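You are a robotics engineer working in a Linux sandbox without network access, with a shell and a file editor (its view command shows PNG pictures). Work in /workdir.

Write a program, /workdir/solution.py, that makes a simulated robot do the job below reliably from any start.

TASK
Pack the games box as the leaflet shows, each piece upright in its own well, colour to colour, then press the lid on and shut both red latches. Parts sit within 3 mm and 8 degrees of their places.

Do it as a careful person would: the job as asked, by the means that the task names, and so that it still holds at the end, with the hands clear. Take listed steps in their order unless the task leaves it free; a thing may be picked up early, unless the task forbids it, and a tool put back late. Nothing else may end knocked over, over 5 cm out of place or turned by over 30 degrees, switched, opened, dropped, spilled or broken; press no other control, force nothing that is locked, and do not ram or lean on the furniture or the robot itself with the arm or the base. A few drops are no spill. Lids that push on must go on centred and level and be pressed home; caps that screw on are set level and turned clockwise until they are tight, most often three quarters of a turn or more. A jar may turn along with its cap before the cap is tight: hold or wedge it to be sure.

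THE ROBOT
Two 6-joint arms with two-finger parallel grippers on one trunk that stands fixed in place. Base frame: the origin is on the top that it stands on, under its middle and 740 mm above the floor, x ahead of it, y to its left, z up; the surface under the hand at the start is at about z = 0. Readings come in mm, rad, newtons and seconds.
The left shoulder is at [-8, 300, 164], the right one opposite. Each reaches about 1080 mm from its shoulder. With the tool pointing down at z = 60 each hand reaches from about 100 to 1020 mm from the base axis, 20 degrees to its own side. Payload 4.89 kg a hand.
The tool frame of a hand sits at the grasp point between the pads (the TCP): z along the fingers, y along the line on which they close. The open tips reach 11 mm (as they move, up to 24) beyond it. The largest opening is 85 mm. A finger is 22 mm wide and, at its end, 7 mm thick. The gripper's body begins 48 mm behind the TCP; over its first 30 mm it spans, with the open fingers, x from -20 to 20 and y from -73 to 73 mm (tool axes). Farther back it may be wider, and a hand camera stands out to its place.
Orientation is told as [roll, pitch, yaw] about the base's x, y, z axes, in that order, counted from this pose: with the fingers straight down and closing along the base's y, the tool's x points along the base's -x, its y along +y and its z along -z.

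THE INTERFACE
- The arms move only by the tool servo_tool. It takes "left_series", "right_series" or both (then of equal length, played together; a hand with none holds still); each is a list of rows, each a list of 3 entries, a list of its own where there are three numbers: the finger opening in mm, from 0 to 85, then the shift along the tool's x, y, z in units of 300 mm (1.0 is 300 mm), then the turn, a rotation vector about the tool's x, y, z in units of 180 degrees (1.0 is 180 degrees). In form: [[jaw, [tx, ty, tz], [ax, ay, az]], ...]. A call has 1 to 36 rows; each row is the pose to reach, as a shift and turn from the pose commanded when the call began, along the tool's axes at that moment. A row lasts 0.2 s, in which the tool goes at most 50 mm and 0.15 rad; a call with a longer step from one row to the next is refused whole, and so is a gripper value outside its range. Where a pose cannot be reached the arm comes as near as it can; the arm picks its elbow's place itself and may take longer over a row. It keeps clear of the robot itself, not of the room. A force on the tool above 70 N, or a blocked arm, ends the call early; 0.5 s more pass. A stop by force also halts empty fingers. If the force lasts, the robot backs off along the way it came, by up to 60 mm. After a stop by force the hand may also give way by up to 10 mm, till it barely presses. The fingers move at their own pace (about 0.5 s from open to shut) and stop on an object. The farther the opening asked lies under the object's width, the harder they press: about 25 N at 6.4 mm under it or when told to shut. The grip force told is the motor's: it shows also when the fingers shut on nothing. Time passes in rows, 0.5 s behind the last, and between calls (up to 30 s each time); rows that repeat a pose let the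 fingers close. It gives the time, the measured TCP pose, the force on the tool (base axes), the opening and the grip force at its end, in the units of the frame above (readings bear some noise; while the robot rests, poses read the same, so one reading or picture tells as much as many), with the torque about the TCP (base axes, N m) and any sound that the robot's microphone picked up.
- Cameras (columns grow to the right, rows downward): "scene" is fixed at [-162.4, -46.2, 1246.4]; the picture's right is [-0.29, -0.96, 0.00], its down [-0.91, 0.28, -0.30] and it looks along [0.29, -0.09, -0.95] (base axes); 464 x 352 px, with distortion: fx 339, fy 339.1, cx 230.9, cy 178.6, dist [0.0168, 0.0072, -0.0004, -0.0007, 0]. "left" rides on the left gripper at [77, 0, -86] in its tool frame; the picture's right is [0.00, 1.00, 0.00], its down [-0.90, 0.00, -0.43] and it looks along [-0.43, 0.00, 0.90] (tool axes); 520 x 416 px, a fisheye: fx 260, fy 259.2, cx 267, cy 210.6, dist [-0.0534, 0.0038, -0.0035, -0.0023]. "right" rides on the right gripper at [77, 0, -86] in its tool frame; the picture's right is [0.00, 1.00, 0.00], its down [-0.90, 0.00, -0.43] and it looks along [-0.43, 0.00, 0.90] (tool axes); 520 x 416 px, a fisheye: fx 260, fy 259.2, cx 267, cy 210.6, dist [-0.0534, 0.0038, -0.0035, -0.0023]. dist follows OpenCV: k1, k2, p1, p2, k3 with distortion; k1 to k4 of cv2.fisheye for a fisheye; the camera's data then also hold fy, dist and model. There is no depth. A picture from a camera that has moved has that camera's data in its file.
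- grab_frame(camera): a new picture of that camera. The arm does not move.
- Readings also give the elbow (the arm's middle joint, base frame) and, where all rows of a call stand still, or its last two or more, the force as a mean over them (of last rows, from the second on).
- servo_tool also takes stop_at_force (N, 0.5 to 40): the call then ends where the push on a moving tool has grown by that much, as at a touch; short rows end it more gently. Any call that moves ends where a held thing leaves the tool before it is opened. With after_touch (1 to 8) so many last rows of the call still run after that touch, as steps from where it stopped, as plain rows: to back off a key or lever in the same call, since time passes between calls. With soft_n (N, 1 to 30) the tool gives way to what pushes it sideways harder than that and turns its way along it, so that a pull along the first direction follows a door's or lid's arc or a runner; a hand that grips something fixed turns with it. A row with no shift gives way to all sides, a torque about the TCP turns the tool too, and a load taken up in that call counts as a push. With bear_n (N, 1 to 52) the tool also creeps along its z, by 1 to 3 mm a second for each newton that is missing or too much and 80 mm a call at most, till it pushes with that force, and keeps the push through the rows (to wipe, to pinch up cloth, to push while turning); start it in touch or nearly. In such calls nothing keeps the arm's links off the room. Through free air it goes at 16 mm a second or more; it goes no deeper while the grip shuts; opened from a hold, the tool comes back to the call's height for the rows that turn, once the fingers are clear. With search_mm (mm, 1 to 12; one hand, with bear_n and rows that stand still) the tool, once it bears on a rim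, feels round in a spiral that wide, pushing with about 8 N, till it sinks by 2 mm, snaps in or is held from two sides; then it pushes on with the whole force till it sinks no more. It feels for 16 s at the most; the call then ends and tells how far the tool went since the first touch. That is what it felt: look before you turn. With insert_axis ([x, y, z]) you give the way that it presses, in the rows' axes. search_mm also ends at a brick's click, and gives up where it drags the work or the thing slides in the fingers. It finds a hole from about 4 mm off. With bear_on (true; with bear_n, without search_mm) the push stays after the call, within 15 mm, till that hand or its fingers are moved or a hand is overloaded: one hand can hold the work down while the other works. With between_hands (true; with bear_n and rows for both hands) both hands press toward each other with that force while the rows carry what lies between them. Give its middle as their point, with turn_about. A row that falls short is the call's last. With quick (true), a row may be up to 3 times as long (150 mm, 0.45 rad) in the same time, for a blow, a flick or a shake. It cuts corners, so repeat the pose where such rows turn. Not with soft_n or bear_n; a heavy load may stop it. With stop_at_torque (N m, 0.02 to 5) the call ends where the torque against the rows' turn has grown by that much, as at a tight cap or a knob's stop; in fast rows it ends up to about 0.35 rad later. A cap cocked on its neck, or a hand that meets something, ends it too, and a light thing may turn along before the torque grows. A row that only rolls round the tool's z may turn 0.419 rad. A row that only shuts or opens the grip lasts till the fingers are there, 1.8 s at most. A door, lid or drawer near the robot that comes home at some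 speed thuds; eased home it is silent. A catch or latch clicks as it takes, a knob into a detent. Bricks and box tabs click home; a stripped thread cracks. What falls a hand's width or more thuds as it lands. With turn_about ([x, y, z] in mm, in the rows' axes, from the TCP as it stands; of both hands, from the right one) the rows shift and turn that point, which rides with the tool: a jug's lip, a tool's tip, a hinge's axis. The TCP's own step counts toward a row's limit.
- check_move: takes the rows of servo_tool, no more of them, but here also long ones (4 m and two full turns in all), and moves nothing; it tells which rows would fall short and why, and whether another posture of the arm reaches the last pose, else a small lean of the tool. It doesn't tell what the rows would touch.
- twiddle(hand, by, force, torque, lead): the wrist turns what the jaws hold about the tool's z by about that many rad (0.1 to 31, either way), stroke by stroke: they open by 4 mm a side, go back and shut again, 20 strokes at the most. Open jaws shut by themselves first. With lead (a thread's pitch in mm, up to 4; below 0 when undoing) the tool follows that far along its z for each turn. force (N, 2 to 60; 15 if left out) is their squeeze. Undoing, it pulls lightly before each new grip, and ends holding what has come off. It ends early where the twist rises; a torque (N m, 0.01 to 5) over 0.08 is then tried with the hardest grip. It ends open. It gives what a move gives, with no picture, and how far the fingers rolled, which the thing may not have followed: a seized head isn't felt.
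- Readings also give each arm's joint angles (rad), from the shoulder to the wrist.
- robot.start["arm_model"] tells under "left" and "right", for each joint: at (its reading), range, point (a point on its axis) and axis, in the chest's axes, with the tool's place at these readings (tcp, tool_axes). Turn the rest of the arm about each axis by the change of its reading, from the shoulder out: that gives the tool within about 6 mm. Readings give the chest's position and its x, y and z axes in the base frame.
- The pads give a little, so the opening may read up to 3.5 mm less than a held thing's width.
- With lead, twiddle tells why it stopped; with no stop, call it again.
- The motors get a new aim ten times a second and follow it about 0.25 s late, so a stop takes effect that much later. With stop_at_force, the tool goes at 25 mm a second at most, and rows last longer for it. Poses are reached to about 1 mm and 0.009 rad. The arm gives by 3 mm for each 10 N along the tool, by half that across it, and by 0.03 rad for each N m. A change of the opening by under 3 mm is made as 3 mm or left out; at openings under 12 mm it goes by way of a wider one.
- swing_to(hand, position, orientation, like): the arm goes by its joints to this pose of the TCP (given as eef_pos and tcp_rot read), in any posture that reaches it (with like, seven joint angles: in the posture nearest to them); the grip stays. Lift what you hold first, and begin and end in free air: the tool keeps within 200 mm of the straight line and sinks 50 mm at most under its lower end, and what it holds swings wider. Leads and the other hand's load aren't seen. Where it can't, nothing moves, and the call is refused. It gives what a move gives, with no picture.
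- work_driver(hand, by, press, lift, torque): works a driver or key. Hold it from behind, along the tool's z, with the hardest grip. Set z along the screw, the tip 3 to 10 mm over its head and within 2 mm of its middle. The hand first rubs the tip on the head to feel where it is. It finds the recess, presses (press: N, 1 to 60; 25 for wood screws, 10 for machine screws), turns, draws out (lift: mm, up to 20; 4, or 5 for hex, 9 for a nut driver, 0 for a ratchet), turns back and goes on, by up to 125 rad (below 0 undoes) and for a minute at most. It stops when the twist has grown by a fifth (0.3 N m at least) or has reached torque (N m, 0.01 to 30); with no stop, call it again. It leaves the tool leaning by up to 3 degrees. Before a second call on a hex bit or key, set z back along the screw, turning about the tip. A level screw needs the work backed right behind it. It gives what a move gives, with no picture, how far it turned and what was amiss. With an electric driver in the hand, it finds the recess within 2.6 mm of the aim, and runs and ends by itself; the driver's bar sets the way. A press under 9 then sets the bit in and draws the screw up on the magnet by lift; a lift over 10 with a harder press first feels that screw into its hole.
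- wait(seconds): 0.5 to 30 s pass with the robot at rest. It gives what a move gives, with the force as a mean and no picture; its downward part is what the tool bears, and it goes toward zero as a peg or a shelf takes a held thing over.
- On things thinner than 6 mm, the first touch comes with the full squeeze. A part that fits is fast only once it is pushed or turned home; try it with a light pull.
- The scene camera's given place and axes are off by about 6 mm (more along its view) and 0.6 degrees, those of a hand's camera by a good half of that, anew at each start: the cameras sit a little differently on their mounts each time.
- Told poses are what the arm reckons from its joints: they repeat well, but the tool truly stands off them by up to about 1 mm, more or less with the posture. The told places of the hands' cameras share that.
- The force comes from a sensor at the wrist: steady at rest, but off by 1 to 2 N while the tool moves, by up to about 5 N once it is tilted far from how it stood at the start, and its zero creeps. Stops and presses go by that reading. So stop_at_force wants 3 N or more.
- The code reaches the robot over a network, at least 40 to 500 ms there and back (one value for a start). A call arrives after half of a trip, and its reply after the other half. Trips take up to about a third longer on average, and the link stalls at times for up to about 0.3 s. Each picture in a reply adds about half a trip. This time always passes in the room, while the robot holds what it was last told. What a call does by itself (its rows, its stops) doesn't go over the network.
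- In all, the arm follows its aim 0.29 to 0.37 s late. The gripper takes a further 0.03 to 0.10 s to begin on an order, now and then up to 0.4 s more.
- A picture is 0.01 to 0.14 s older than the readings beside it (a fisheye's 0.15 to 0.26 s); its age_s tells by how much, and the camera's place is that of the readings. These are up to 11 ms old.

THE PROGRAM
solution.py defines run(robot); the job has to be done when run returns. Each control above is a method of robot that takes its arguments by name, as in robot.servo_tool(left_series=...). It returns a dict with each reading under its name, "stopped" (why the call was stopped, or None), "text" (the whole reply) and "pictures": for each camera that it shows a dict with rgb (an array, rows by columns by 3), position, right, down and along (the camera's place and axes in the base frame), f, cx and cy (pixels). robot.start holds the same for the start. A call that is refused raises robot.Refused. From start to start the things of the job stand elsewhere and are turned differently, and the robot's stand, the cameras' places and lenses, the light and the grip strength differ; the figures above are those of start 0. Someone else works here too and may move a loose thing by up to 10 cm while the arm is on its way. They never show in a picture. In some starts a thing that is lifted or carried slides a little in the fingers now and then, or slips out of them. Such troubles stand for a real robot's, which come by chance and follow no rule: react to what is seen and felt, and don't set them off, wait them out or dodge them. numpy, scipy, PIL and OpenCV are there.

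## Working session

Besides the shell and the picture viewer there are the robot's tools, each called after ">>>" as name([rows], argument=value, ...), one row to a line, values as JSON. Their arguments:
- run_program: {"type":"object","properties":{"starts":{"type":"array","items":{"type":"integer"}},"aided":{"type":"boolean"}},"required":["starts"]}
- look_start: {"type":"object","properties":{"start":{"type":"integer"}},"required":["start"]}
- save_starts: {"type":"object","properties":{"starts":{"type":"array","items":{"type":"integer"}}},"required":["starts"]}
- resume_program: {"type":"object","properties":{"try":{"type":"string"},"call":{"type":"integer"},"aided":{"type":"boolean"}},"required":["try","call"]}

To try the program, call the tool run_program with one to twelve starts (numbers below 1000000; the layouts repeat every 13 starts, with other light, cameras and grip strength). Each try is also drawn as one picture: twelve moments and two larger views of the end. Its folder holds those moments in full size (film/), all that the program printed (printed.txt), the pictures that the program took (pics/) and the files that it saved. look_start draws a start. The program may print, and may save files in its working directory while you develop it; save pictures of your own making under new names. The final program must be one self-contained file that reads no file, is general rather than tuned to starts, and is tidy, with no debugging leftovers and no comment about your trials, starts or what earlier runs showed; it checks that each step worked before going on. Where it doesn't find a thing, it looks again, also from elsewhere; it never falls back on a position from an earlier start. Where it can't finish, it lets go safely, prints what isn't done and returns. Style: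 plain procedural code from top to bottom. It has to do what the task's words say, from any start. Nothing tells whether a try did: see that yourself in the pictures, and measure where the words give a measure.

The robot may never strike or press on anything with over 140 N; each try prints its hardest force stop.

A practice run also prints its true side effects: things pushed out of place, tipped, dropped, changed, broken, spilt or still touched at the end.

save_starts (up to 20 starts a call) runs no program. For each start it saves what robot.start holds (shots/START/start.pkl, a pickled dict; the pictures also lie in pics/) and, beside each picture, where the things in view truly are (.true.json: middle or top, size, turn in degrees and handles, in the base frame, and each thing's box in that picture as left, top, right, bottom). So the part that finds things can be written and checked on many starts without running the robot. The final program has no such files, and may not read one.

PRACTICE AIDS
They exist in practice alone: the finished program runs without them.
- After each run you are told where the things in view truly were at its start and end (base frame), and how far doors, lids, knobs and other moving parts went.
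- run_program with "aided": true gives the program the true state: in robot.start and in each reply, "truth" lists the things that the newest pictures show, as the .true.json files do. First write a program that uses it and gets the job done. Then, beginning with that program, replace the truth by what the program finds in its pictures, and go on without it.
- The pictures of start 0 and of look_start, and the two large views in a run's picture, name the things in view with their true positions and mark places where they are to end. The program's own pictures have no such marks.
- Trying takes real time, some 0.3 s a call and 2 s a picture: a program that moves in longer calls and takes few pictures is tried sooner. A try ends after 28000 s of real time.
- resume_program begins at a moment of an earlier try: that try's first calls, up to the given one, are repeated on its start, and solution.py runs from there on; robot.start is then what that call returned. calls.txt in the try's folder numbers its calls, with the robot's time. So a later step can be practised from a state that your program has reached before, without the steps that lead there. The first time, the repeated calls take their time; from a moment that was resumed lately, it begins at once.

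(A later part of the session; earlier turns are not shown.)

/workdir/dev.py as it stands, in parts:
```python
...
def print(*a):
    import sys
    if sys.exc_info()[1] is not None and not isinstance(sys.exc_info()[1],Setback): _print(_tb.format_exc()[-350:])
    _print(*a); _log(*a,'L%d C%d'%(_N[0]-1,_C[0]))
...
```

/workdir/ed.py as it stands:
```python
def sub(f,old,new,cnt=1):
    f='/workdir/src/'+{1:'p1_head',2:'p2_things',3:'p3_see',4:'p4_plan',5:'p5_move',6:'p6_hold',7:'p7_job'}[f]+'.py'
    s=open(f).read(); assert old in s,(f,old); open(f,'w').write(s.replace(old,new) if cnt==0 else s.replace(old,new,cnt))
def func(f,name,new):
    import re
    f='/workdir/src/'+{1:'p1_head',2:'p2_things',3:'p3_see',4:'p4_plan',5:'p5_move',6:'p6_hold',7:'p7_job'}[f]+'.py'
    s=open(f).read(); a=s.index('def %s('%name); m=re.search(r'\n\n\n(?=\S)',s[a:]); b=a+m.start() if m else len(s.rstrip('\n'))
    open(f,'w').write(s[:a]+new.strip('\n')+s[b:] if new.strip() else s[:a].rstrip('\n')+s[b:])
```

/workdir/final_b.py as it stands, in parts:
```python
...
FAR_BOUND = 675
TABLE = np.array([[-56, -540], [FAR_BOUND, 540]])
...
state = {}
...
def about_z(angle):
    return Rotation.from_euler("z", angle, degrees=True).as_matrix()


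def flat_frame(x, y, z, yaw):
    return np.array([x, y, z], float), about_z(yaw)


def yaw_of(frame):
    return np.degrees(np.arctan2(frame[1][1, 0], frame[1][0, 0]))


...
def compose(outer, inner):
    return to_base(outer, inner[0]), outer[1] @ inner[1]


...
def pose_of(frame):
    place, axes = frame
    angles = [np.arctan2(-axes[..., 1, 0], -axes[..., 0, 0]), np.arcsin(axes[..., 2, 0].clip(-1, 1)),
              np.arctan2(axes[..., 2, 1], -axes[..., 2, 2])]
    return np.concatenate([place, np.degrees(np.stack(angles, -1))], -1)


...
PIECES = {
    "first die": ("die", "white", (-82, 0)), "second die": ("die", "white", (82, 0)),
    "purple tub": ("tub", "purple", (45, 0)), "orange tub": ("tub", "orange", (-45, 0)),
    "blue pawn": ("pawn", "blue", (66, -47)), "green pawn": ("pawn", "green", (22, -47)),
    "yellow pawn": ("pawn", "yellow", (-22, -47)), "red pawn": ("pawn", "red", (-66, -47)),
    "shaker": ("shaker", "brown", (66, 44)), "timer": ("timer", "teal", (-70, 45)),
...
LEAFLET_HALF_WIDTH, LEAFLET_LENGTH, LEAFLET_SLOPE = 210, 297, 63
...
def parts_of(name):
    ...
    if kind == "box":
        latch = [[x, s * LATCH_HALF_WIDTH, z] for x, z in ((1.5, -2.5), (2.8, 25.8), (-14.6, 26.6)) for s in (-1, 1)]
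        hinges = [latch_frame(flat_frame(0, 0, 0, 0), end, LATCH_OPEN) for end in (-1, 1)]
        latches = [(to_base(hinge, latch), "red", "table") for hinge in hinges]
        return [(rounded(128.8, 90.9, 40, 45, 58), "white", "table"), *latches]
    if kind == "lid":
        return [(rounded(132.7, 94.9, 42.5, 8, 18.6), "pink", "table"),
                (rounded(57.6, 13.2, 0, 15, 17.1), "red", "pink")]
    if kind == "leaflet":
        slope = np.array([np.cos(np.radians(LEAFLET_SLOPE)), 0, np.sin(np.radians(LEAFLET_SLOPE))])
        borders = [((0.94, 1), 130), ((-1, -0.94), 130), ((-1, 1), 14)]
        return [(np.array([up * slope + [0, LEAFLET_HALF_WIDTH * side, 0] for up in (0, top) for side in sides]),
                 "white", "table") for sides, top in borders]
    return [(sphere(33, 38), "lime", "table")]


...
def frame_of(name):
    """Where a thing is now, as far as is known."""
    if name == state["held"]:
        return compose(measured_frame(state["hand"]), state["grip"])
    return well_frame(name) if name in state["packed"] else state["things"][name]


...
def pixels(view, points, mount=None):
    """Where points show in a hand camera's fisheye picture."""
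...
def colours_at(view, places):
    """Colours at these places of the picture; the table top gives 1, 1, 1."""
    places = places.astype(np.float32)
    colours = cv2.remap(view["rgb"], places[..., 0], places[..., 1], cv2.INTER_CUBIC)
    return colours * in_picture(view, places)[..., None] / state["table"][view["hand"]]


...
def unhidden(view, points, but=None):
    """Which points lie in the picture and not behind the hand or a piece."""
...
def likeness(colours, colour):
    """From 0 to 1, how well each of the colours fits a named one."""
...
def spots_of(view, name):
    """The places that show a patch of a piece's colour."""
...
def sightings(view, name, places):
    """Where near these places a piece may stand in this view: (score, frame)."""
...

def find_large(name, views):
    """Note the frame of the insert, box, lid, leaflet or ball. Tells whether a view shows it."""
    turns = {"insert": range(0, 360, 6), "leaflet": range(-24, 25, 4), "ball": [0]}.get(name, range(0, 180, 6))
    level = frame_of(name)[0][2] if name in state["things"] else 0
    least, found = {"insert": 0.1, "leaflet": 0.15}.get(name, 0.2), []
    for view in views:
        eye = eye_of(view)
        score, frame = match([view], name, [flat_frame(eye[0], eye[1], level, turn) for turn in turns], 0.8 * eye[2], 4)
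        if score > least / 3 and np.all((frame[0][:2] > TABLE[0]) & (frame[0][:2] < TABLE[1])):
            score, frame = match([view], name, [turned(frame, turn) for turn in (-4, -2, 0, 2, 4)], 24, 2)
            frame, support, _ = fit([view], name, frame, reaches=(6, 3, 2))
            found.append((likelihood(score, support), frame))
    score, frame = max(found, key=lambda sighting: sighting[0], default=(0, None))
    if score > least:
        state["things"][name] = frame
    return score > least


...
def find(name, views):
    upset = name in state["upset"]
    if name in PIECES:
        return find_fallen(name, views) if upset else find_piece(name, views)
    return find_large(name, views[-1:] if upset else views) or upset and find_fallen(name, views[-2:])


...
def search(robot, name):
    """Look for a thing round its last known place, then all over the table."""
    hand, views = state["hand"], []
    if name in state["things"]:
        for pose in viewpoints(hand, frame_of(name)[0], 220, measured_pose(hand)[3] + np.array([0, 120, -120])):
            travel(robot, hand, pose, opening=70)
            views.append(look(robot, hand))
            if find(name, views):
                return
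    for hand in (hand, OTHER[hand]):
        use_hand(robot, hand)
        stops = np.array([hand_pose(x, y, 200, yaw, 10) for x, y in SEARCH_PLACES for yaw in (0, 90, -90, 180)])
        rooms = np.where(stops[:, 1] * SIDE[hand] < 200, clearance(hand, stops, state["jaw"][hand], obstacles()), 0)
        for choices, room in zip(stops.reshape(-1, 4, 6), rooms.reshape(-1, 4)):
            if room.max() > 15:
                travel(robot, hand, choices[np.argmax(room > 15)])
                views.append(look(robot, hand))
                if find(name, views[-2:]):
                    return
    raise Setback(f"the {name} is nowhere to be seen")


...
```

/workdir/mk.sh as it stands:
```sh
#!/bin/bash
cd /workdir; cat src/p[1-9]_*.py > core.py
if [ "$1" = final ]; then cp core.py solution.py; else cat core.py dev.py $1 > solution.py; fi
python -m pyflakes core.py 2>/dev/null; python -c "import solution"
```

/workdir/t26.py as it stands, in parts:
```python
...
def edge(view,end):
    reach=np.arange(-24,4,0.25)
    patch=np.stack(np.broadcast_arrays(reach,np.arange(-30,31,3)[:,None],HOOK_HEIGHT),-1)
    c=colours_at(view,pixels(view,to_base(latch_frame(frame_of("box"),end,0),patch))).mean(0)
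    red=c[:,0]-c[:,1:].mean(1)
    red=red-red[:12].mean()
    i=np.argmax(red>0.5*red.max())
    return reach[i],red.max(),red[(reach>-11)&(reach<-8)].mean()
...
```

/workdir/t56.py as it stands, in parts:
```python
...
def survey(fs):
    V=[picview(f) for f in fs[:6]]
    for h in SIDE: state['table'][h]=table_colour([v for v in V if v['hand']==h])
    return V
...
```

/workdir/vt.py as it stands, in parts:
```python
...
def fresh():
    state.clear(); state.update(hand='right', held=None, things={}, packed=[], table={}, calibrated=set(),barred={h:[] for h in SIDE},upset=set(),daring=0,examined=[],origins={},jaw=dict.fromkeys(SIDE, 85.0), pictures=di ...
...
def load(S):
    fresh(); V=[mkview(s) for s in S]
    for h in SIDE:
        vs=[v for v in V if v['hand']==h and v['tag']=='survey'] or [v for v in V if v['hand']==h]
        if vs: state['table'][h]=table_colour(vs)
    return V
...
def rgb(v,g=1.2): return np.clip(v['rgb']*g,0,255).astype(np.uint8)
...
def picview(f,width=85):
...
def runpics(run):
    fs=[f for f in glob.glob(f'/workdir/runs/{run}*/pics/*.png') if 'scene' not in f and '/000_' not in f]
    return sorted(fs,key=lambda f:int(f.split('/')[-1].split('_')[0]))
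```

```bash
cd /workdir && python - <<'E'
from ed import *
sub(3,'''def find_large(name, views):
    """Note the frame of the insert, box, lid, leaflet or ball. Tells whether a view shows it."""
''','''def leaflet_marks(yaw, cells, cell):
    """Weights on a square map: for white just within the leaflet's foot and corners, against it just outside."""
    offsets = np.arange(-cells, cells + 1) * cell
    inward, along = np.tensordot(about_z(-yaw)[:2, :2], np.meshgrid(offsets, offsets, indexing="ij"), 1)
    beyond = np.abs(along) - LEAFLET_HALF_WIDTH
    foot = np.sign(inward) * (np.abs(inward) < 15) * (beyond < 0)
    corners = -np.sign(beyond) * (np.abs(beyond) < 20) * (np.abs(inward - 10) < 10)
    return sum(marks / np.abs(marks).sum() for marks in (foot, corners)).astype(np.float32)


def leaflet_seen(views):
    cell, cells = 3, 80
    (x0, y0), (x1, y1) = TABLE + [[-cell * cells], [cell * cells]]
    ground = np.mgrid[x0:x1:cell, y0:y1:cell, 0:1][..., 0].transpose(1, 2, 0).astype(float)
    shows = np.array([unhidden(view, ground.reshape(-1, 3)).reshape(ground.shape[:2]) for view in views])
    whites = np.array([likeness(colours_at(view, pixels(view, ground)), "white") for view in views])
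    white = ((whites * shows).sum(0) / shows.sum(0).clip(1)).astype(np.float32)
    yaws = np.arange(-25, 26)
    scores = np.array([cv2.matchTemplate(white, leaflet_marks(yaw, cells, cell), cv2.TM_CCORR) for yaw in yaws])
    best, row, column = np.unravel_index(scores.argmax(), scores.shape)
    return scores, flat_frame(*ground[row + cells, column + cells], yaws[best]), white


def find_large(name, views):
    """Note the frame of the insert, box, lid, leaflet or ball. Tells whether a view shows it."""
''')
E
cat > t57.py <<'E'
from t56 import *
import json
from multiprocessing import Pool
T={}
for s in range(13):
    for f in glob.glob(f'/workdir/shots/{s}/pics/*.true.json'):
        j=json.load(open(f)); j=j if isinstance(j,list) else j.get('things',j)
        for t in j:
            if t['name']=='games box leaflet': T[s]=compose(flat_frame(*t['centre'][:2],0,t['yaw']+90),flat_frame(-96.5,0,0,0))
def one(d):
    cv2.setNumThreads(1)
    run=d[5:]; fs=runpics(run+'/../'+run)
    fresh()
    if len(fs)<6: return
    V=survey(fs)
    if [v['hand'] for v in V]!=['left']*3+['right']*3 or abs(V[0]['position'][2]-423)>6 or abs(V[5]['position'][2]-423)>6: return
    t=T[int(run.split('start')[1])%13]
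    old=max(scores(V),key=lambda o:o[4])
    t0=time.process_time(); S,f,white=leaflet_seen(V); t0=time.process_time()-t0
    m=S.max(0); r,c=np.unravel_index(m.argmax(),m.shape); m2=m.copy(); m2[max(r-10,0):r+11]=0
    return run,old[4],old[5]-t[0][0],old[6]-t[0][1],S.max(),m2.max(),*(f[0]-t[0])[:2],yaw_of(f)-yaw_of(t),t0
if __name__=='__main__':
    with Pool(8) as p: R=[r for r in p.map(one,sorted(glob.glob('runs/0[2-9]*_start*'))) if r]
    pickle.dump(R,open('/tmp/R.pkl','wb'))
    A=np.array([r[1:] for r in R]); print(len(R)); 
    for q in (0,5,50,95,100): print(q,np.percentile(A,q,axis=0))
    for r in sorted(R,key=lambda r:r[4])[:5]+sorted(R,key=lambda r:r[1])[:5]: print(r[0],np.array(r[1:]))
E
nproc; timeout 570 python t57.py
```

```text
2multiprocessing.pool.RemoteTraceback: 
"""
Traceback (most recent call last):
  File "/workdir/t57.py", line 15, in one
    V=survey(fs)
  File "/workdir/t56.py", line 5, in survey
    for h in SIDE: state['table'][h]=table_colour([v for v in V if v['hand']==h])
                                     ~~~~~~~~~~~~^^^^^^^^^^^^^^^^^^^^^^^^^^^^^^^^
  File "<string>", line 380, in table_colour
ValueError: need at least one array to concatenate
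"""

The above exception was the direct cause of the following exception:

Traceback (most recent call last):
  File "/workdir/t57.py", line 23, in <module>
    with Pool(8) as p: R=[r for r in p.map(one,sorted(glob.glob('runs/0[2-9]*_start*'))) if r]
                                     ~~~~~^^^^^^^^^^^^^^^^^^^^^^^^^^^^^^^^^^^^^^^^^^^^^^
ValueError: need at least one array to concatenate
```

```bash
cd /workdir && python - <<'E'
s=open('t57.py').read()
s=s.replace("    if len(fs)<6: return\n","    if len(fs)<6 or ['left' in f.split('/')[-1] for f in fs[:6]]!=[True]*3+[False]*3: return\n").replace('Pool(8)','Pool(2)')
open('t57.py','w').write(s)
E
OMP_NUM_THREADS=1 OPENBLAS_NUM_THREADS=1 timeout 575 python t57.py
```

```text
115
0 [   0.13   -6.18 -117.78    0.45    0.27   -6.5    -5.     -1.      3.1 ]
5 [ 0.21 -4.26 -6.06  0.51  0.31 -3.5  -2.   -1.    3.47]
50 [ 0.31  0.39 -0.62  0.68  0.35  0.5   1.    0.    4.1 ]
95 [0.37 4.72 5.51 0.78 0.39 3.5  5.   1.   5.9 ]
100 [ 0.4   8.74 12.65  0.81  0.46  9.5   8.68  1.    6.68]
047_start45 [ 0.23  0.47 -2.99  0.45  0.38  1.49 -0.68  1.    3.6 ]
054_start123 [ 0.19  3.93 -1.9   0.47  0.35  1.49 -0.68  1.    4.45]
048_start58 [ 0.22  3.01 -0.88  0.48  0.36 -1.51 -0.68  1.    4.18]
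048_start60 [ 0.18 -6.18 -3.32  0.49  0.31 -6.5   2.    0.    4.42]
057_start201 [ 0.25  2.74 -2.28  0.5   0.37  1.49 -0.68  1.    4.09]
057_start210 [   0.13    5.37 -117.78    0.64    0.33    3.44    2.37    1.      5.51]
048_start60 [ 0.18 -6.18 -3.32  0.49  0.31 -6.5   2.    0.    4.42]
057_start203 [0.19 1.93 0.68 0.54 0.32 2.5  2.   0.   4.18]
054_start123 [ 0.19  3.93 -1.9   0.47  0.35  1.49 -0.68  1.    4.45]
029_start28 [  0.2   -4.84 -55.2    0.62   0.34  -2.56  -0.63   1.     3.88]
```

```bash
cd /workdir && cat > t58.py <<'E'
from t57 import *
ims=[]
for run in sys.argv[1:]:
    fresh(); V=survey(runpics(run)); S,f,white=leaflet_seen(V)
    m=S.max(0); r,c=np.unravel_index(m.argmax(),m.shape); m2=m.copy(); m2[max(r-10,0):r+11]=0; r2,c2=np.unravel_index(m2.argmax(),m.shape)
    im=cv2.cvtColor((white*255).astype(np.uint8),cv2.COLOR_GRAY2BGR)
    cv2.circle(im,(c+80,r+80),4,(0,255,0),-1); cv2.circle(im,(c2+80,r2+80),4,(0,0,255),-1); ims.append(im)
cv2.imwrite('v/a.png',np.hstack(ims))
E
python t58.py 047_start45 048_start60 057_start210
```

```text
(no output)
```

View /workdir/v/a.png

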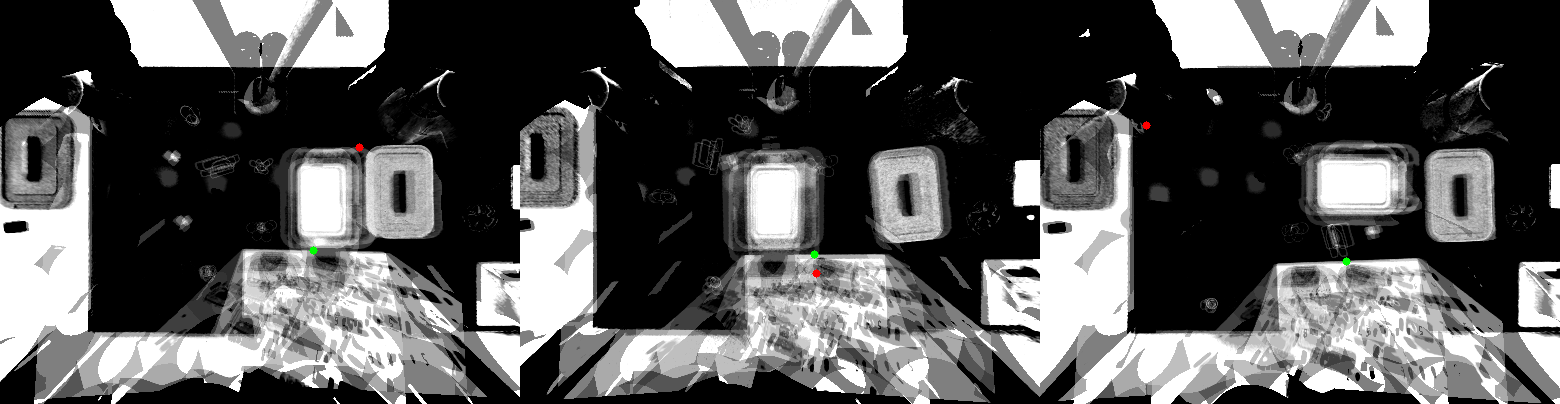

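```bash
cd /workdir && cat > t59.py <<'E'
from t57 import *
cell,cells=3,80
(x0, y0), (x1, y1) = TABLE + [[-cell * cells], [cell * cells]]
ground = np.mgrid[x0:x1:cell, y0:y1:cell, 0:1][..., 0].transpose(1, 2, 0).astype(float)
def cache(d):
    cv2.setNumThreads(1)
    run=d[5:]; fs=runpics(run+'/../'+run); fresh(); V=survey(fs)
    shows = np.array([unhidden(view, ground.reshape(-1, 3)).reshape(ground.shape[:2]) for view in V])
    whites = np.array([likeness(colours_at(view, pixels(view, ground)), "white") for view in V])
    np.savez_compressed('/tmp/lf/'+run,w=np.where(shows,whites*100,255).astype(np.uint8))
if __name__=='__main__':
    import os; os.makedirs('/tmp/lf',exist_ok=True)
    R=pickle.load(open('/tmp/R.pkl','rb'))
    with Pool(2) as p: p.map(cache,['runs/'+r[0] for r in R])
E
cat > t60.py <<'E'
from t59 import *
import warnings; warnings.simplefilter('ignore')
def marks(yaw,depth):
    offsets = np.arange(-cells, cells + 1) * cell
    inward, along = np.tensordot(about_z(-yaw)[:2, :2], np.meshgrid(offsets, offsets, indexing="ij"), 1)
    beyond = np.abs(along) - LEAFLET_HALF_WIDTH
    foot = np.sign(inward+.01) * (np.abs(inward) < depth) * (beyond < 0)
    corners = -np.sign(beyond) * (np.abs(beyond) < 20) * (np.abs(inward - 10) < 10)
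    return [(m/np.abs(m).sum()*2).astype(np.float32) for m in (foot*(along<0),foot*(along>0),corners*(along<0),corners*(along>0))]
yaws=np.arange(-24,25,2)
K={d:[marks(y,d) for y in yaws] for d in (9,15)}
def ev(f):
    cv2.setNumThreads(1)
    run=f.split('/')[-1][:-4]; w=np.load(f)['w'].astype(np.float32); w[w>200]=np.nan; w/=100
    t=T[int(run.split('start')[1])%13]; out={}
    g=ground[cells:-cells,cells:-cells]; far=(np.abs(g[...,0]-t[0][0])>45)|(np.abs(g[...,1]-t[0][1])>60)
    for an,a in (('mean',np.nanmean(w,0)),('sq',np.nanmean(w,0)**2),('min',np.nanmin(w,0))):
        a=np.nan_to_num(a)
        for d in K:
            S=np.array([[cv2.matchTemplate(a,k,cv2.TM_CCORR) for k in ks] for ks in K[d]])
            for cn,c in (('geo',S.clip(0).prod(1)**.25),('min',S.min(1))):
                b,r,cc=np.unravel_index(c.argmax(),c.shape)
                out[an,d,cn]=(c.max(),c.max(0)[far].max(),*(g[r,cc]-t[0])[:2],yaws[b]-yaw_of(t))
    return out
if __name__=='__main__':
    with Pool(2) as p: R=p.map(ev,sorted(glob.glob('/tmp/lf/*.npz'))[-60:])
    for k in R[0]:
        A=np.array([r[k] for r in R]); print(k,'true min %.2f false max %.2f ratio min %.2f'%(A[:,0].min(),A[:,1].max(),(A[:,0]/A[:,1]).min()),A[:,2:].mean(0),np.abs(A[:,2:]).max(0))
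E
export OMP_NUM_THREADS=1 OPENBLAS_NUM_THREADS=1; time python t59.py; time timeout 400 python t60.py
```

```text
('mean', 9, 'geo') true min 0.50 false max 0.47 ratio min 1.07 [ 1.99  2.49 -0.08] [7.5  8.68 2.  ]
('mean', 9, 'min') true min 0.39 false max 0.37 ratio min 1.09 [ 0.74  4.04 -0.02] [ 6.5  11.68  1.  ]
('mean', 15, 'geo') true min 0.49 false max 0.40 ratio min 1.31 [ 1.54  2.64 -0.08] [6.5  8.68 2.  ]
('mean', 15, 'min') true min 0.30 false max 0.32 ratio min 1.25 [0.49 3.89 0.02] [ 5.51 10.    2.  ]
('sq', 9, 'geo') true min 0.47 false max 0.45 ratio min 1.07 [ 3.49  2.89 -0.12] [8.49 8.68 2.  ]
('sq', 9, 'min') true min 0.34 false max 0.35 ratio min 1.14 [ 3.29  3.69 -0.22] [ 8.49 11.68  2.  ]
('sq', 15, 'geo') true min 0.45 false max 0.40 ratio min 1.16 [ 2.99  2.84 -0.12] [7.5  8.68 2.  ]
('sq', 15, 'min') true min 0.35 false max 0.31 ratio min 1.27 [ 2.94  3.24 -0.22] [ 8.49 11.68  2.  ]
('min', 9, 'geo') true min 0.39 false max 0.44 ratio min 1.00 [12.19  3.34 -0.22] [172.5   11.68   2.  ]
('min', 9, 'min') true min 0.21 false max 0.35 ratio min 1.00 [ 9.69  5.49 -0.18] [151.5  152.32   1.  ]
('min', 15, 'geo') true min 0.36 false max 0.44 ratio min 1.00 [10.74  3.24 -0.02] [151.5   11.68   4.  ]
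('min', 15, 'min') true min 0.20 false max 0.35 ratio min 1.00 [19.79 10.79 -0.62] [185.5 319.   18. ]
real	2m56.226s
user	3m5.716s
sys	2m22.977s

real	1m19.215s
user	2m17.068s
sys	0m13.606s
```

```bash
cd /workdir && python - <<'E'
s=open('t60.py').read()
s=s.replace("far=(np.abs(g[...,0]-t[0][0])>45)|(np.abs(g[...,1]-t[0][1])>60)","far=((np.abs(g[...,0]-t[0][0])>45)|(np.abs(g[...,1]-t[0][1])>60))&(g[...,0]>200)")
s=s.replace(",('sq',np.nanmean(w,0)**2),('min',np.nanmin(w,0))",",").replace("(9,15)","(15,21)").replace("[-60:]","").replace("('min',S.min(1))","('sum',S.mean(1))").replace("inward+.01","inward")
open('t60.py','w').write(s)
E
export OMP_NUM_THREADS=1 OPENBLAS_NUM_THREADS=1; time timeout 400 python t60.py
```

```text
('mean', 15, 'geo') true min 0.45 false max 0.33 ratio min 1.82 [ 0.41  1.78 -0.03] [6.5  8.68 1.  ]
('mean', 15, 'sum') true min 0.46 false max 0.41 ratio min 1.34 [ 0.39  1.23 -0.03] [9.5  8.68 1.  ]
('mean', 21, 'geo') true min 0.41 false max 0.33 ratio min 1.49 [ 0.31  1.81 -0.03] [6.5  8.68 1.  ]
('mean', 21, 'sum') true min 0.44 false max 0.40 ratio min 1.26 [ 0.23  1.29 -0.03] [6.5  8.68 1.  ]
real	0m50.722s
user	1m26.617s
sys	0m11.582s
```

```bash
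cd /workdir && python - <<'E'
from ed import *
func(3,'leaflet_marks','''
def table_grid(low, high):
    """Points 3 mm apart on the table top, between two corners."""
    return np.mgrid[low[0]:high[0]:3, low[1]:high[1]:3, 0:1][..., 0].transpose(1, 2, 0).astype(float)


def leaflet_marks(points):
    """Weights for points in the leaflet's frame that test each half of its foot and each corner for a white edge."""
    inward, along = points[..., 0], points[..., 1]
    beyond = np.abs(along) - LEAFLET_HALF_WIDTH
    foot = np.sign(inward) * (np.abs(inward) < 15) * (beyond < 0)
    corners = -np.sign(beyond) * (np.abs(beyond) < 20) * (np.abs(inward - 10) < 10)
    return [np.float32(4 * marks * (side * along > 0) / np.abs(marks).sum())
            for marks in (foot, corners) for side in (-1, 1)]
''')
func(3,'leaflet_seen','''
def find_leaflet(views):
    """Note where the leaflet stands on the far half of the table. Tells whether the views together show it."""
    reach, yaws = np.array([126, LEAFLET_HALF_WIDTH + 30]), range(-25, 26)
    patch, ground = table_grid(-reach, reach), table_grid([FAR_BOUND / 2, TABLE[0, 1]] - reach, TABLE[1] + reach)
    shows = np.array([unhidden(view, ground.reshape(-1, 3)).reshape(ground.shape[:2]) for view in views])
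    whites = np.array([likeness(colours_at(view, pixels(view, ground)), "white") for view in views])
    white = np.float32((whites * shows).sum(0) / shows.sum(0).clip(1))
    scores = np.prod([[cv2.matchTemplate(white, marks, cv2.TM_CCORR).clip(0) ** 0.25
                       for marks in leaflet_marks(patch @ about_z(yaw))] for yaw in yaws], axis=1)
    best, row, column = np.unravel_index(scores.argmax(), scores.shape)
    if scores.max() > 0.3:
        state["things"]["leaflet"] = flat_frame(*ground[row, column] - patch[0, 0], yaws[best])
    return scores.max() > 0.3
''')
sub(3,'''    """Note the frame of the insert, box, lid, leaflet or ball. Tells whether a view shows it."""
    turns = {"insert": range(0, 360, 6), "leaflet": range(-24, 25, 4), "ball": [0]}.get(name, range(0, 180, 6))''','''    """Note the frame of the insert, box, lid or ball. Tells whether a view shows it."""
    turns = {"insert": range(0, 360, 6), "ball": [0]}.get(name, range(0, 180, 6))''')
sub(3,'''{"insert": 0.1, "leaflet": 0.15}.get(name, 0.2), []''','''0.1 if name == "insert" else 0.2, []''')
sub(3,'''    upset = name in state["upset"]
    if name in PIECES:''','''    upset = name in state["upset"]
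    if name == "leaflet":
        return find_leaflet(views)
    if name in PIECES:''')
sub(2,'''    if kind == "leaflet":
        slope = np.array([np.cos(np.radians(LEAFLET_SLOPE)), 0, np.sin(np.radians(LEAFLET_SLOPE))])
        borders = [((0.94, 1), 130), ((-1, -0.94), 130), ((-1, 1), 14)]
        return [(np.array([up * slope + [0, LEAFLET_HALF_WIDTH * side, 0] for up in (0, top) for side in sides]),
                 "white", "table") for sides, top in borders]
''','')
sub(6,'''                if find(name, views[-2:]):''','''                if find(name, views if name == "leaflet" else views[-2:]):''')
s=open('t57.py').read()
a=s.index("    old=max(");b=s.index("if __name__")
s=s[:a]+"""    t0=time.process_time(); ok=find('leaflet',V); t0=time.process_time()-t0; f=frame_of('leaflet')
    return run,ok,*(f[0]-t[0])[:2],yaw_of(f)-yaw_of(t),t0
"""+s[b:s.index("    for r in sorted(R")].replace("/tmp/R.pkl","/tmp/R2.pkl")
open('t61.py','w').write(s)
E
export OMP_NUM_THREADS=1 OPENBLAS_NUM_THREADS=1; time timeout 500 python t61.py; grep -n -i "force\|stop" runs/057_start210/calls.txt | head; cat src/p4_plan.py
```

```text
115
0 [ 1.   -6.   -4.   -1.    1.21]
5 [ 1.   -3.31 -2.   -1.    1.24]
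50 [1.   0.99 2.   0.   1.42]
95 [1.   4.   5.21 1.   1.85]
100 [1.   7.   8.68 1.   2.34]


# ---------------------------------------------------------------- clearance and routes

def tip_reach(opening):
    """How far the finger tips stand beyond the grasp point."""
    return np.sqrt(57.15 ** 2 - (opening / 2 - 5.4) ** 2) - 32.5


def tip_drop(opening, lean):
    """How far the lowest corner of a leaning hand's finger tips lies under the grasp point."""
    return tip_reach(opening) * np.cos(np.radians(lean)) + 11 * abs(np.sin(np.radians(lean)))


def hand_balls(opening):
    """Balls [x, y, z, radius] in the tool frame that cover fingers, body and camera."""
    tip, inner = tip_reach(opening), opening / 2
    balls = [[0, 0, -105, 42], [0, 0, -145, 42], [0, 0, -190, 42], [55, 0, -120, 25]]
    for s in (-1, 1):
        balls += [[x, s * (inner + 4), tip - back, 4] for x in (-7, 7) for back in (4, 12, 20, 28)]
        balls += [[x, s * (inner + out), tip - back, radius] for x in (-6, 6)
                  for out, back, radius in ((7, 35, 7), (13, 46, 11), (22, 52, 9))]
        balls += [[0, s * 18, -70, 22], [0, s * 50, -68, 16], [0, s * 50, -88, 19], [82, s * 10, -102, 22]]
    return np.array(balls, float)


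def arm_directions(hand, wrists):
    """Heading of the arm's plane for these wrist places, and the unit vectors out and inward."""
    offset = wrists[..., :2] - BASE[hand]
    swing = np.arcsin(np.minimum(ARM_OFFSET / np.linalg.norm(offset, axis=-1), 1))
    heading = np.arctan2(offset[..., 1], offset[..., 0]) + SIDE[hand] * swing
    c, s, zero = np.cos(heading), np.sin(heading), np.zeros_like(heading)
    return np.degrees(heading), np.stack([c, s, zero], -1), SIDE[hand] * np.stack([s, -c, zero], -1)


def robot_feet():
    """The arms' bases and the camera mast between them."""
    bracket = solid(flat_frame(0, 0, 0, 0), [-12, 0, 80], [68, 22, 36], 10)
    bases = [post(*base, 92, 0, 125) for base in BASE.values()]
    return [*bases, post(0, 0, 46, 0, 45), post(-10, 0, 28, 0, 500), bracket]


def fixed_solids(hand):
    """The robot's fixed parts, the other arm where it is parked, and what lies beyond the table."""
    other = OTHER[hand]
    outward = about_z(SIDE[other] * PARK_HEADING)
    shoulder = BASE[other] - SIDE[other] * ARM_OFFSET * outward[:2, 1]
    elbow = BASE[other] - 75 * outward[:2, 0]
    return [*robot_feet(), post(*BASE[other], 76, 0, 235), post(*shoulder, 75, 100, 680),
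            post(*(shoulder + elbow - BASE[other]), 65, 300, 680), post(*elbow, 80, 480, 680),
            solid(flat_frame(FAR_BOUND, 0, 0, 0), [100, 0, 500], [100, 1500, 600])]


def margins(hand, poses, opening, solids, load=None):
    """For each pose, the mm to spare towards the ends of the arm's reach, the robot itself and the solids."""
    poses = np.atleast_2d(poses)
    axes = tool_axes(poses)
    tips, palms, wrists = (poses[:, :3] - back * axes[:, :, 2] for back in (0, HAND_LENGTH / 2, HAND_LENGTH))
    _, out, inward = arm_directions(hand, wrists)
    link = SIDE[hand] * np.cross(inward, axes[:, :, 2])
    link /= np.linalg.norm(link, axis=1, keepdims=True)
    joint = wrists - WRIST_LINK * link
    arm = np.stack([wrists, joint, joint - 50 * link, joint - 125 * inward, joint - 175 * inward], 1)
    balls = hand_balls(opening) if load is None else np.vstack([hand_balls(opening), load])
    points = tips[:, None] + np.einsum("nij,kj->nki", axes, balls[:, :3])

    shoulder = np.append(BASE[hand], SHOULDER_HEIGHT)
    span = np.linalg.norm(joint - ARM_OFFSET * inward - shoulder, axis=1)
    roll = np.degrees(np.arccos(np.clip(-(axes[:, :, 0] * link).sum(1), -1, 1)))
    barred = [np.linalg.norm(np.c_[tips - pose[:3], 2 * wrap(poses[:, 3:] - pose[3:])], axis=1) - 30
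              for pose in state["barred"][hand]]
    reach = np.min([815 - span, span - 152, np.linalg.norm(wrists[:, :2] - BASE[hand], axis=1) - 160,
                    5 * (172 - roll), *barred], axis=0)

    def from_shoulder(places, upper_arm):
        away = places - shoulder
        ahead, across = (away * out[:, None]).sum(2), (away * inward[:, None]).sum(2)
        above = away[..., 2].clip(max=0 if upper_arm else None)
        return np.sqrt(ahead ** 2 + above ** 2 + (across - across.clip(0, ARM_OFFSET + 4 + 16 * upper_arm)) ** 2)

    bodies = [from_shoulder(np.stack([tips, palms, joint, arm[:, 3]], 1), False) - [116, 176, 154, 154],
              from_shoulder(points, True) - 64 - balls[:, 3],
              *(np.linalg.norm(np.stack([tips, palms], 1)[..., :2] - base, axis=2) - [131, 145]
                for base in BASE.values()),
              np.linalg.norm(np.stack([palms, wrists], 1)[..., :2] - MAST, axis=2) - [105, 90]]

    solids = solids + fixed_solids(hand)
    rooms = [distance_to(solids, points) - balls[:, 3], distance_to(solids, arm) - 52, arm[..., 2] - 60,
             (points[..., 2] - balls[:, 3])[:, balls[:, 2] < -50]]
    return np.array([reach, np.hstack(bodies).min(1) + state["daring"], np.hstack(rooms).min(1)])


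def clearance(hand, poses, opening, solids, load=None):
    return margins(hand, poses, opening, solids, load).min(0)


def unwound(hand, poses):
    """The same poses, with the yaw that the wrist reaches without passing its stop."""
    poses = np.array(poses, float)
    heading = arm_directions(hand, poses[..., :3] - HAND_LENGTH * tool_axes(poses)[..., 2])[0]
    poses[..., 3] = heading + wrap(poses[..., 3] - heading)
    return poses


def in_steps(corners, step, turn=7.5):
    """Poses along the straight lines through the corners, in steps no longer than given."""
    poses = []
    for a, b in zip(corners[:-1], corners[1:]):
        count = int(np.ceil(max(np.linalg.norm((b - a)[:3]) / step, np.linalg.norm((b - a)[3:]) / turn, 1)))
        poses += [a + (b - a) * k / count for k in range(1, count + 1)]
    return np.array(poses)


def routes(hand, start, goal, heights):
    """Ways up, across and down again: straight, or round the arm's base at various distances."""
    ends = np.array([start[:2], goal[:2]]) - BASE[hand]
    radii, angles = np.hypot(*ends.T), np.arctan2(ends[:, 1], ends[:, 0])
    count = int(np.ceil(max(np.hypot(np.ptp(radii), radii.max() * np.ptp(angles)) / 36,
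                            np.linalg.norm((goal - start)[3:]) / 7.4, 1)))
    t = np.linspace(0, 1, count + 1)
    low, high = sorted([start[2], goal[2]])
    levels = {max(height, end) for height in heights for end in (low, high)}
    for height in sorted(levels, key=lambda level: abs(level - high)):
        for bulge in (None, 0, 40, -60, 90, -150):
            across = start + t[:, None] * (goal - start)
            across[:, 2] = height
            if bulge is not None:
                radius = np.interp(t, [0, 1], radii) + bulge * np.sin(np.pi * t)
                angle = np.interp(t, [0, 1], angles)
                across[:, :2] = BASE[hand] + radius[:, None] * np.c_[np.cos(angle), np.sin(angle)]
            across = across[int(abs(height - start[2]) < 8):len(across) - (abs(height - goal[2]) < 8)]
            yield in_steps([start, *across, goal], 44)


def best_route(hand, start, goal, opening, solids, load=None, heights=(115, 130, 150, 210, 290, PARK_HEIGHT), keep=18):
    """The first route that is as clear as can be asked for, else the clearest; and its room to the solids."""
    ends = unwound(hand, [start, goal])
    at_ends = margins(hand, ends, opening, solids, load)[:, None]
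    best = (-np.inf,)
    for route in routes(hand, *ends, heights):
        poses = in_steps([ends[0], *route], 20)
        room = margins(hand, poses, opening, solids, load)
        from_ends = np.linalg.norm(poses[:, None, :3] - ends[:, :3], axis=2)
        wanted = np.minimum((at_ends + 0.06 * from_ends).min(2) - 2, [[6], [10], [keep]])
        best = max(best, ((room - wanted).min(), route, room[2].min()), key=lambda option: option[0])
        if best[0] >= 0:
            break
    return best[1:]
real	1m35.715s
user	2m34.978s
sys	0m28.736s
```

```bash
cd /workdir && python - <<'E'
L=[l.split() for l in open('runs/057_start210/calls.txt') if l[0].isdigit()]
for i in range(1,len(L)-1):
    if L[i][3]=='wait' and L[i+1][3]!='grab_frame' and L[i-1][3]=='servo_tool': print(L[i-2],L[i-1],L[i])
E
cat > solution.py <<'E'
def run(robot):
    import cv2
    r=robot.start
    print({k:r.get(k) for k in ('stopped','right_eef_pos','right_tcp_rot','right_wrist_force','right_elbow')})
    for c in ('right','scene'): robot.grab_frame(camera=c)
E
```

```text
['335', '764.1', 's', 'check_move'] ['336', '767.4', 's', 'servo_tool'] ['337', '769.4', 's', 'wait']
['1361', '3120.2', 's', 'check_move'] ['1362', '3123.4', 's', 'servo_tool'] ['1363', '3125.5', 's', 'wait']
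```

>>> resume_program(try="057_start210", call=336)

```text
start 210: the program ran to its end; ended at 769 s after 2 calls; force stops 1, the hardest at 70 N; side effects: none; picture: runs/058_start210/film.png
truly, at the start (base frame, mm): games box middle [255.0, 159.0, 29.0], turned -90.0 degrees; wooden insert middle [559.0, -199.0, 19.0], turned -20.0 degrees; pawn middle [242.0, -110.0, 20.0], turned 28.0 degrees; pawn middle [76.0, -187.0, 20.0], turned 72.0 degrees; pawn middle [235.0, -183.0, 20.0], turned -176.0 degrees; pawn middle [52.0, 63.0, 20.0], turned -41.0 degrees; die middle [392.0, 204.0, 11.0], turned -165.0 degrees; counter tub middle [188.0, -71.0, 17.0], turned 175.0 degrees; die middle [6.0, -243.0, 11.0], turned -161.0 degrees; counter tub middle [389.0, -19.0, 17.0], turned 164.0 degrees; sand timer middle [176.0, -9.0, 21.0], turned 120.0 degrees; card pack middle [407.0, 97.0, 21.0], turned 16.0 degrees; dice shaker middle [36.0, -81.0, 20.0], turned 31.0 degrees; games box lid middle [292.0, 464.0, 10.0], turned -178.0 degrees; games box leaflet middle [580.0, 140.0, 133.0], turned -88.0 degrees; games box left latch middle [256.0, 312.0, 32.0], turned to 118.0 degrees (shut 0.0, open 120.0)
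truly, at the end (base frame, mm): games box middle [255.0, 159.0, 29.0], turned -90.0 degrees; wooden insert middle [256.0, 159.0, 23.0], turned -91.0 degrees; pawn middle [242.0, -110.0, 20.0], turned 28.0 degrees; pawn middle [76.0, -187.0, 20.0], turned 72.0 degrees; pawn middle [235.0, -183.0, 20.0], turned -176.0 degrees; pawn middle [52.0, 63.0, 20.0], turned -41.0 degrees; die middle [392.0, 204.0, 11.0], turned -165.0 degrees; counter tub middle [188.0, -71.0, 17.0], turned 175.0 degrees; die middle [6.0, -243.0, 11.0], turned -161.0 degrees; counter tub middle [389.0, -19.0, 17.0], turned 164.0 degrees; sand timer middle [176.0, -9.0, 21.0], turned 120.0 degrees; card pack middle [407.0, 97.0, 21.0], turned 16.0 degrees; dice shaker middle [36.0, -81.0, 20.0], turned 31.0 degrees; games box lid middle [292.0, 464.0, 10.0], turned -178.0 degrees; games box leaflet middle [589.0, 142.0, 133.0], turned -86.0 degrees; games box right latch middle [255.0, 7.0, 32.0], turned to 118.1 degrees (shut 0.0, open 120.0)
truly, parts that move: games box left latch turns from 0 (shut) to 120 (open) degrees: 118 at the start, 118 to 118.1 on the way, 118.1 at the end; games box right latch turns from 0 (shut) to 120 (open) degrees: 118 at the start, 118 to 118.1 on the way, 118.1 at the end
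{'stopped': 'stopped in row 10 (right hand): the force on the tool passed its limit at 70 N (the readings are from after the stop); the commanded pose is now the measured one', 'right_eef_pos': [506.4, -94.5, 79.5], 'right_tcp_rot': [-0.003, 0.0, 1.831], 'right_wrist_force': [-0.5, -0.2, 0.8], 'right_elbow': [178.9, -364.0, 568.0]}
```

```bash
cd /workdir && ./mk.sh && python - <<'E'
from vt import *
fs=runpics('057_start203'); fresh()
for i,f in enumerate(fs[:62]):
    v=picview(f); p=pose_of(v['tool']); print(i,v['name'],p.round(0))
E
```

```text
0 009_left [ 159. -179.  320.  -90.   15.    0.]
1 014_left [ 400. -121.  320.   -0.   15.   -0.]
2 019_left [389. 299. 318.   0.  15.  -0.]
3 028_right [159. 169. 321.  90.  15.   0.]
4 033_right [421.  60. 321.   0.  15.   0.]
5 038_right [ 458. -301.  321.   -0.   15.   -0.]
6 044_right [ 477. -289.  135. -117.    0.    0.]
7 049_right [ 530. -297.  135.    3.    0.   -0.]
8 053_right [ 523. -217.  135.    3.    0.    0.]
9 059_right [ 474. -232.  135.  124.    0.   -0.]
10 064_right [317.  22. 180.  90.  -0.  -0.]
11 069_right [ 491. -255.   89.   80.    0.   -0.]
12 083_right [317. -19. 120.  -0.  -0.  -0.]
13 099_right [317.  26. 180.  90.   0.   0.]
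14 104_right [ 198. -150.   82.  111.    0.   -0.]
15 120_right [235. -19. 101. 180.   0.  -0.]
16 131_right [234. -20.  99. 180.  -0.   0.]
17 142_left [ 284.  -29.  134. -165.    0.   -0.]
18 146_left [312. -72. 135. -45.   0.   0.]
19 151_left [368. -15. 135. -44.  -0.   0.]
20 155_left [325.  13. 135.  75.  -0.  -0.]
21 160_left [516. 504.  80.  38.   0.  -0.]
22 166_left [560. 538. 219.  38.   0.   0.]
23 173_left [441. 302. 220. 158.  -0.  -0.]
24 180_left [ 241.  237.   70. -150.    0.   -0.]
25 184_left [200. 241. 100. -60.  -0.   0.]
26 189_left [181. 212.  70.  15.   0.   0.]
27 193_left [221. 189.  70. 105.   0.   0.]
28 202_left [ 171.  192.  220. -135.    0.   -0.]
29 206_left [124.  23. 150. 180.   0.   0.]
30 211_left [202.  47. 100. -90.  -0.  -0.]
31 215_left [279.  23. 151.  -0.  -0.  -0.]
32 219_left [201. -10.  70.  90.   0.  -0.]
33 226_left [201.  85. 221.  90.  -0.   0.]
34 232_left [143.  -3. 100. -90.   0.  -0.]
35 237_left [121.  -5.  70. -45.   0.   0.]
36 241_left [122. -50.  70.  45.   0.   0.]
37 245_left [144. -53. 100.  90.   0.  -0.]
38 252_left [ 133.  -26.   82. -178.    0.   -0.]
39 271_left [409. -19. 100.   0.  -0.   0.]
40 286_left [409. -20. 100.   0.  -0.   0.]
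41 294_right [ 304. -330.   85.    0.    0.   -0.]
42 308_right [362. -20. 104.  -0.   0.   0.]
43 323_right [362. -20. 103.  -1.  -0.  -0.]
44 327_right [ 263. -248.   84.    0.   -0.    0.]
45 341_right [ 271.  -19.  104. -165.   -0.    0.]
46 352_right [ 272.  -20.  103. -165.    0.   -0.]
47 356_right [  93. -106.   85. -165.    0.    0.]
48 373_right [382. -67. 102. -60.   0.   0.]
49 387_right [383. -67. 102. -60.   0.   0.]
50 395_left [ 196. -392.   85. -120.  -12.    0.]
51 405_left [338. -65. 104. -75. -12.   0.]
52 418_left [339. -65. 103. -75. -12.   0.]
53 422_left [  48. -236.   86.  -75.   -0.   -0.]
54 436_left [ 294.  -66.  102. -105.    0.   -0.]
55 447_left [ 295.  -66.  101. -105.    0.   -0.]
56 451_left [ 194. -322.   85. -105.    0.   -0.]
57 461_left [ 250.  -66.  104. -120.    0.    0.]
58 476_left [ 251.  -67.  102. -120.    0.   -0.]
59 484_right [ 31. -90.  86.  60.  -0.  -0.]
60 498_right [383.  27. 104.  60.  -0.  -0.]
61 512_right [382.  25. 103.  60.  -0.   0.]
```

```bash
cd /workdir && cat > t62.py <<'E'
from t56 import *
fs=runpics(sys.argv[1]); fresh(); V=survey(fs)
for name in ("leaflet", "ball", "lid", "box", "insert", "card pack", *list(PIECES)[:-1]):
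    if 'die' in name:
        for v in V: print(name,v['name'],[tuple(p[:2].round().astype(int).tolist()) for p in spots_of(v,name)],[(round(float(s),2),*f[0][:2].round().tolist()) for s,f in sightings(v,name,spots_of(v,name))])
    print(name,find(name,V),name in state['things'] and frame_of(name)[0])
ims=[rgb(v,1.1) for v in V]
cv2.imwrite('v/a.png',np.vstack([np.hstack(ims[:3]),np.hstack(ims[3:])])[...,::-1])
E
python t62.py 057_start203
```

```text
leaflet True [475.5 102.    0. ]
ball True [ 307.44 -462.6     0.  ]
lid True [299.44 369.5    0.  ]
box True [317.65 -22.96   0.  ]
insert True [ 492.34 -259.29    0.  ]
card pack True [ 186.69 -205.53    0.  ]
first die 009_left [(197, -151), (140, -28), (434, -396), (360, -295), (388, -335), (401, -352)] [(0.89, 198.0, -150.0), (0.0, 139.0, -26.0), (0.34, 364.0, -305.0)]
first die 014_left [(198, -147), (623, -365), (522, -300), (477, 142), (234, -268), (253, -281)] [(0.71, 196.0, -148.0), (0.0, 623.0, -367.0)]
first die 019_left [(505, 497), (-6, -99), (478, 82), (194, -160), (478, 302), (78, -137)] [(0.41, 516.0, 503.0), (0.32, 197.0, -154.0), (0.14, 83.0, -123.0)]
first die 028_right [(146, -25), (202, -150), (-6, 276), (433, 371), (13, 47), (475, 121)] [(0.0, 142.0, -28.0), (0.76, 202.0, -148.0), (0.0, -12.0, 285.0), (0.0, 433.0, 370.0), (0.07, 484.0, 142.0)]
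first die 033_right [(619, -210), (195, -157), (475, 134), (543, -152), (479, -87), (477, 74)] [(0.0, 621.0, -213.0), (0.19, 193.0, -163.0), (0.33, 538.0, -145.0)]
first die 038_right [(197, -154), (569, -506), (478, 155), (480, 43), (480, -109), (480, -84)] [(0.36, 197.0, -154.0), (0.25, 576.0, -508.0), (0.3, 482.0, 208.0), (0.16, 483.0, 72.0)]
first die True [ 198.37 -149.78    0.  ]
second die 009_left [(140, -28), (434, -396), (360, -295), (388, -335), (401, -352), (472, 127)] [(0.0, 139.0, -26.0), (0.34, 364.0, -305.0), (0.09, 487.0, 148.0)]
second die 014_left [(623, -365), (522, -300), (477, 142), (234, -268), (253, -281), (234, -293)] [(0.0, 623.0, -367.0)]
second die 019_left [(505, 497), (-6, -99), (478, 82), (478, 302), (78, -137), (135, -31)] [(0.41, 516.0, 503.0), (0.14, 83.0, -123.0)]
second die 028_right [(146, -25), (-6, 276), (433, 371), (13, 47), (475, 121), (100, -67)] [(0.0, 142.0, -28.0), (0.0, -12.0, 285.0), (0.0, 433.0, 370.0), (0.07, 484.0, 142.0)]
second die 033_right [(619, -210), (475, 134), (543, -152), (479, -87), (477, 74), (477, 290)] [(0.0, 621.0, -213.0), (0.33, 538.0, -145.0)]
second die 038_right [(569, -506), (478, 155), (480, 43), (480, -109), (480, -84), (565, -116)] [(0.25, 576.0, -508.0), (0.3, 482.0, 208.0), (0.16, 483.0, 72.0), (0.0, 568.0, -107.0)]
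second die True [515.77 503.39   0.  ]
purple tub True [ 304.7  -329.79    0.  ]
orange tub True [ 262.23 -252.78    0.  ]
blue pawn True [  93.42 -107.73    0.  ]
green pawn True [ 195.97 -397.9     0.  ]
yellow pawn True [  47.35 -236.99    0.  ]
red pawn True [ 195.73 -327.44    0.  ]
shaker True [ 30.27 -90.66   0.  ]
timer True [217.89 108.92   0.  ]
```

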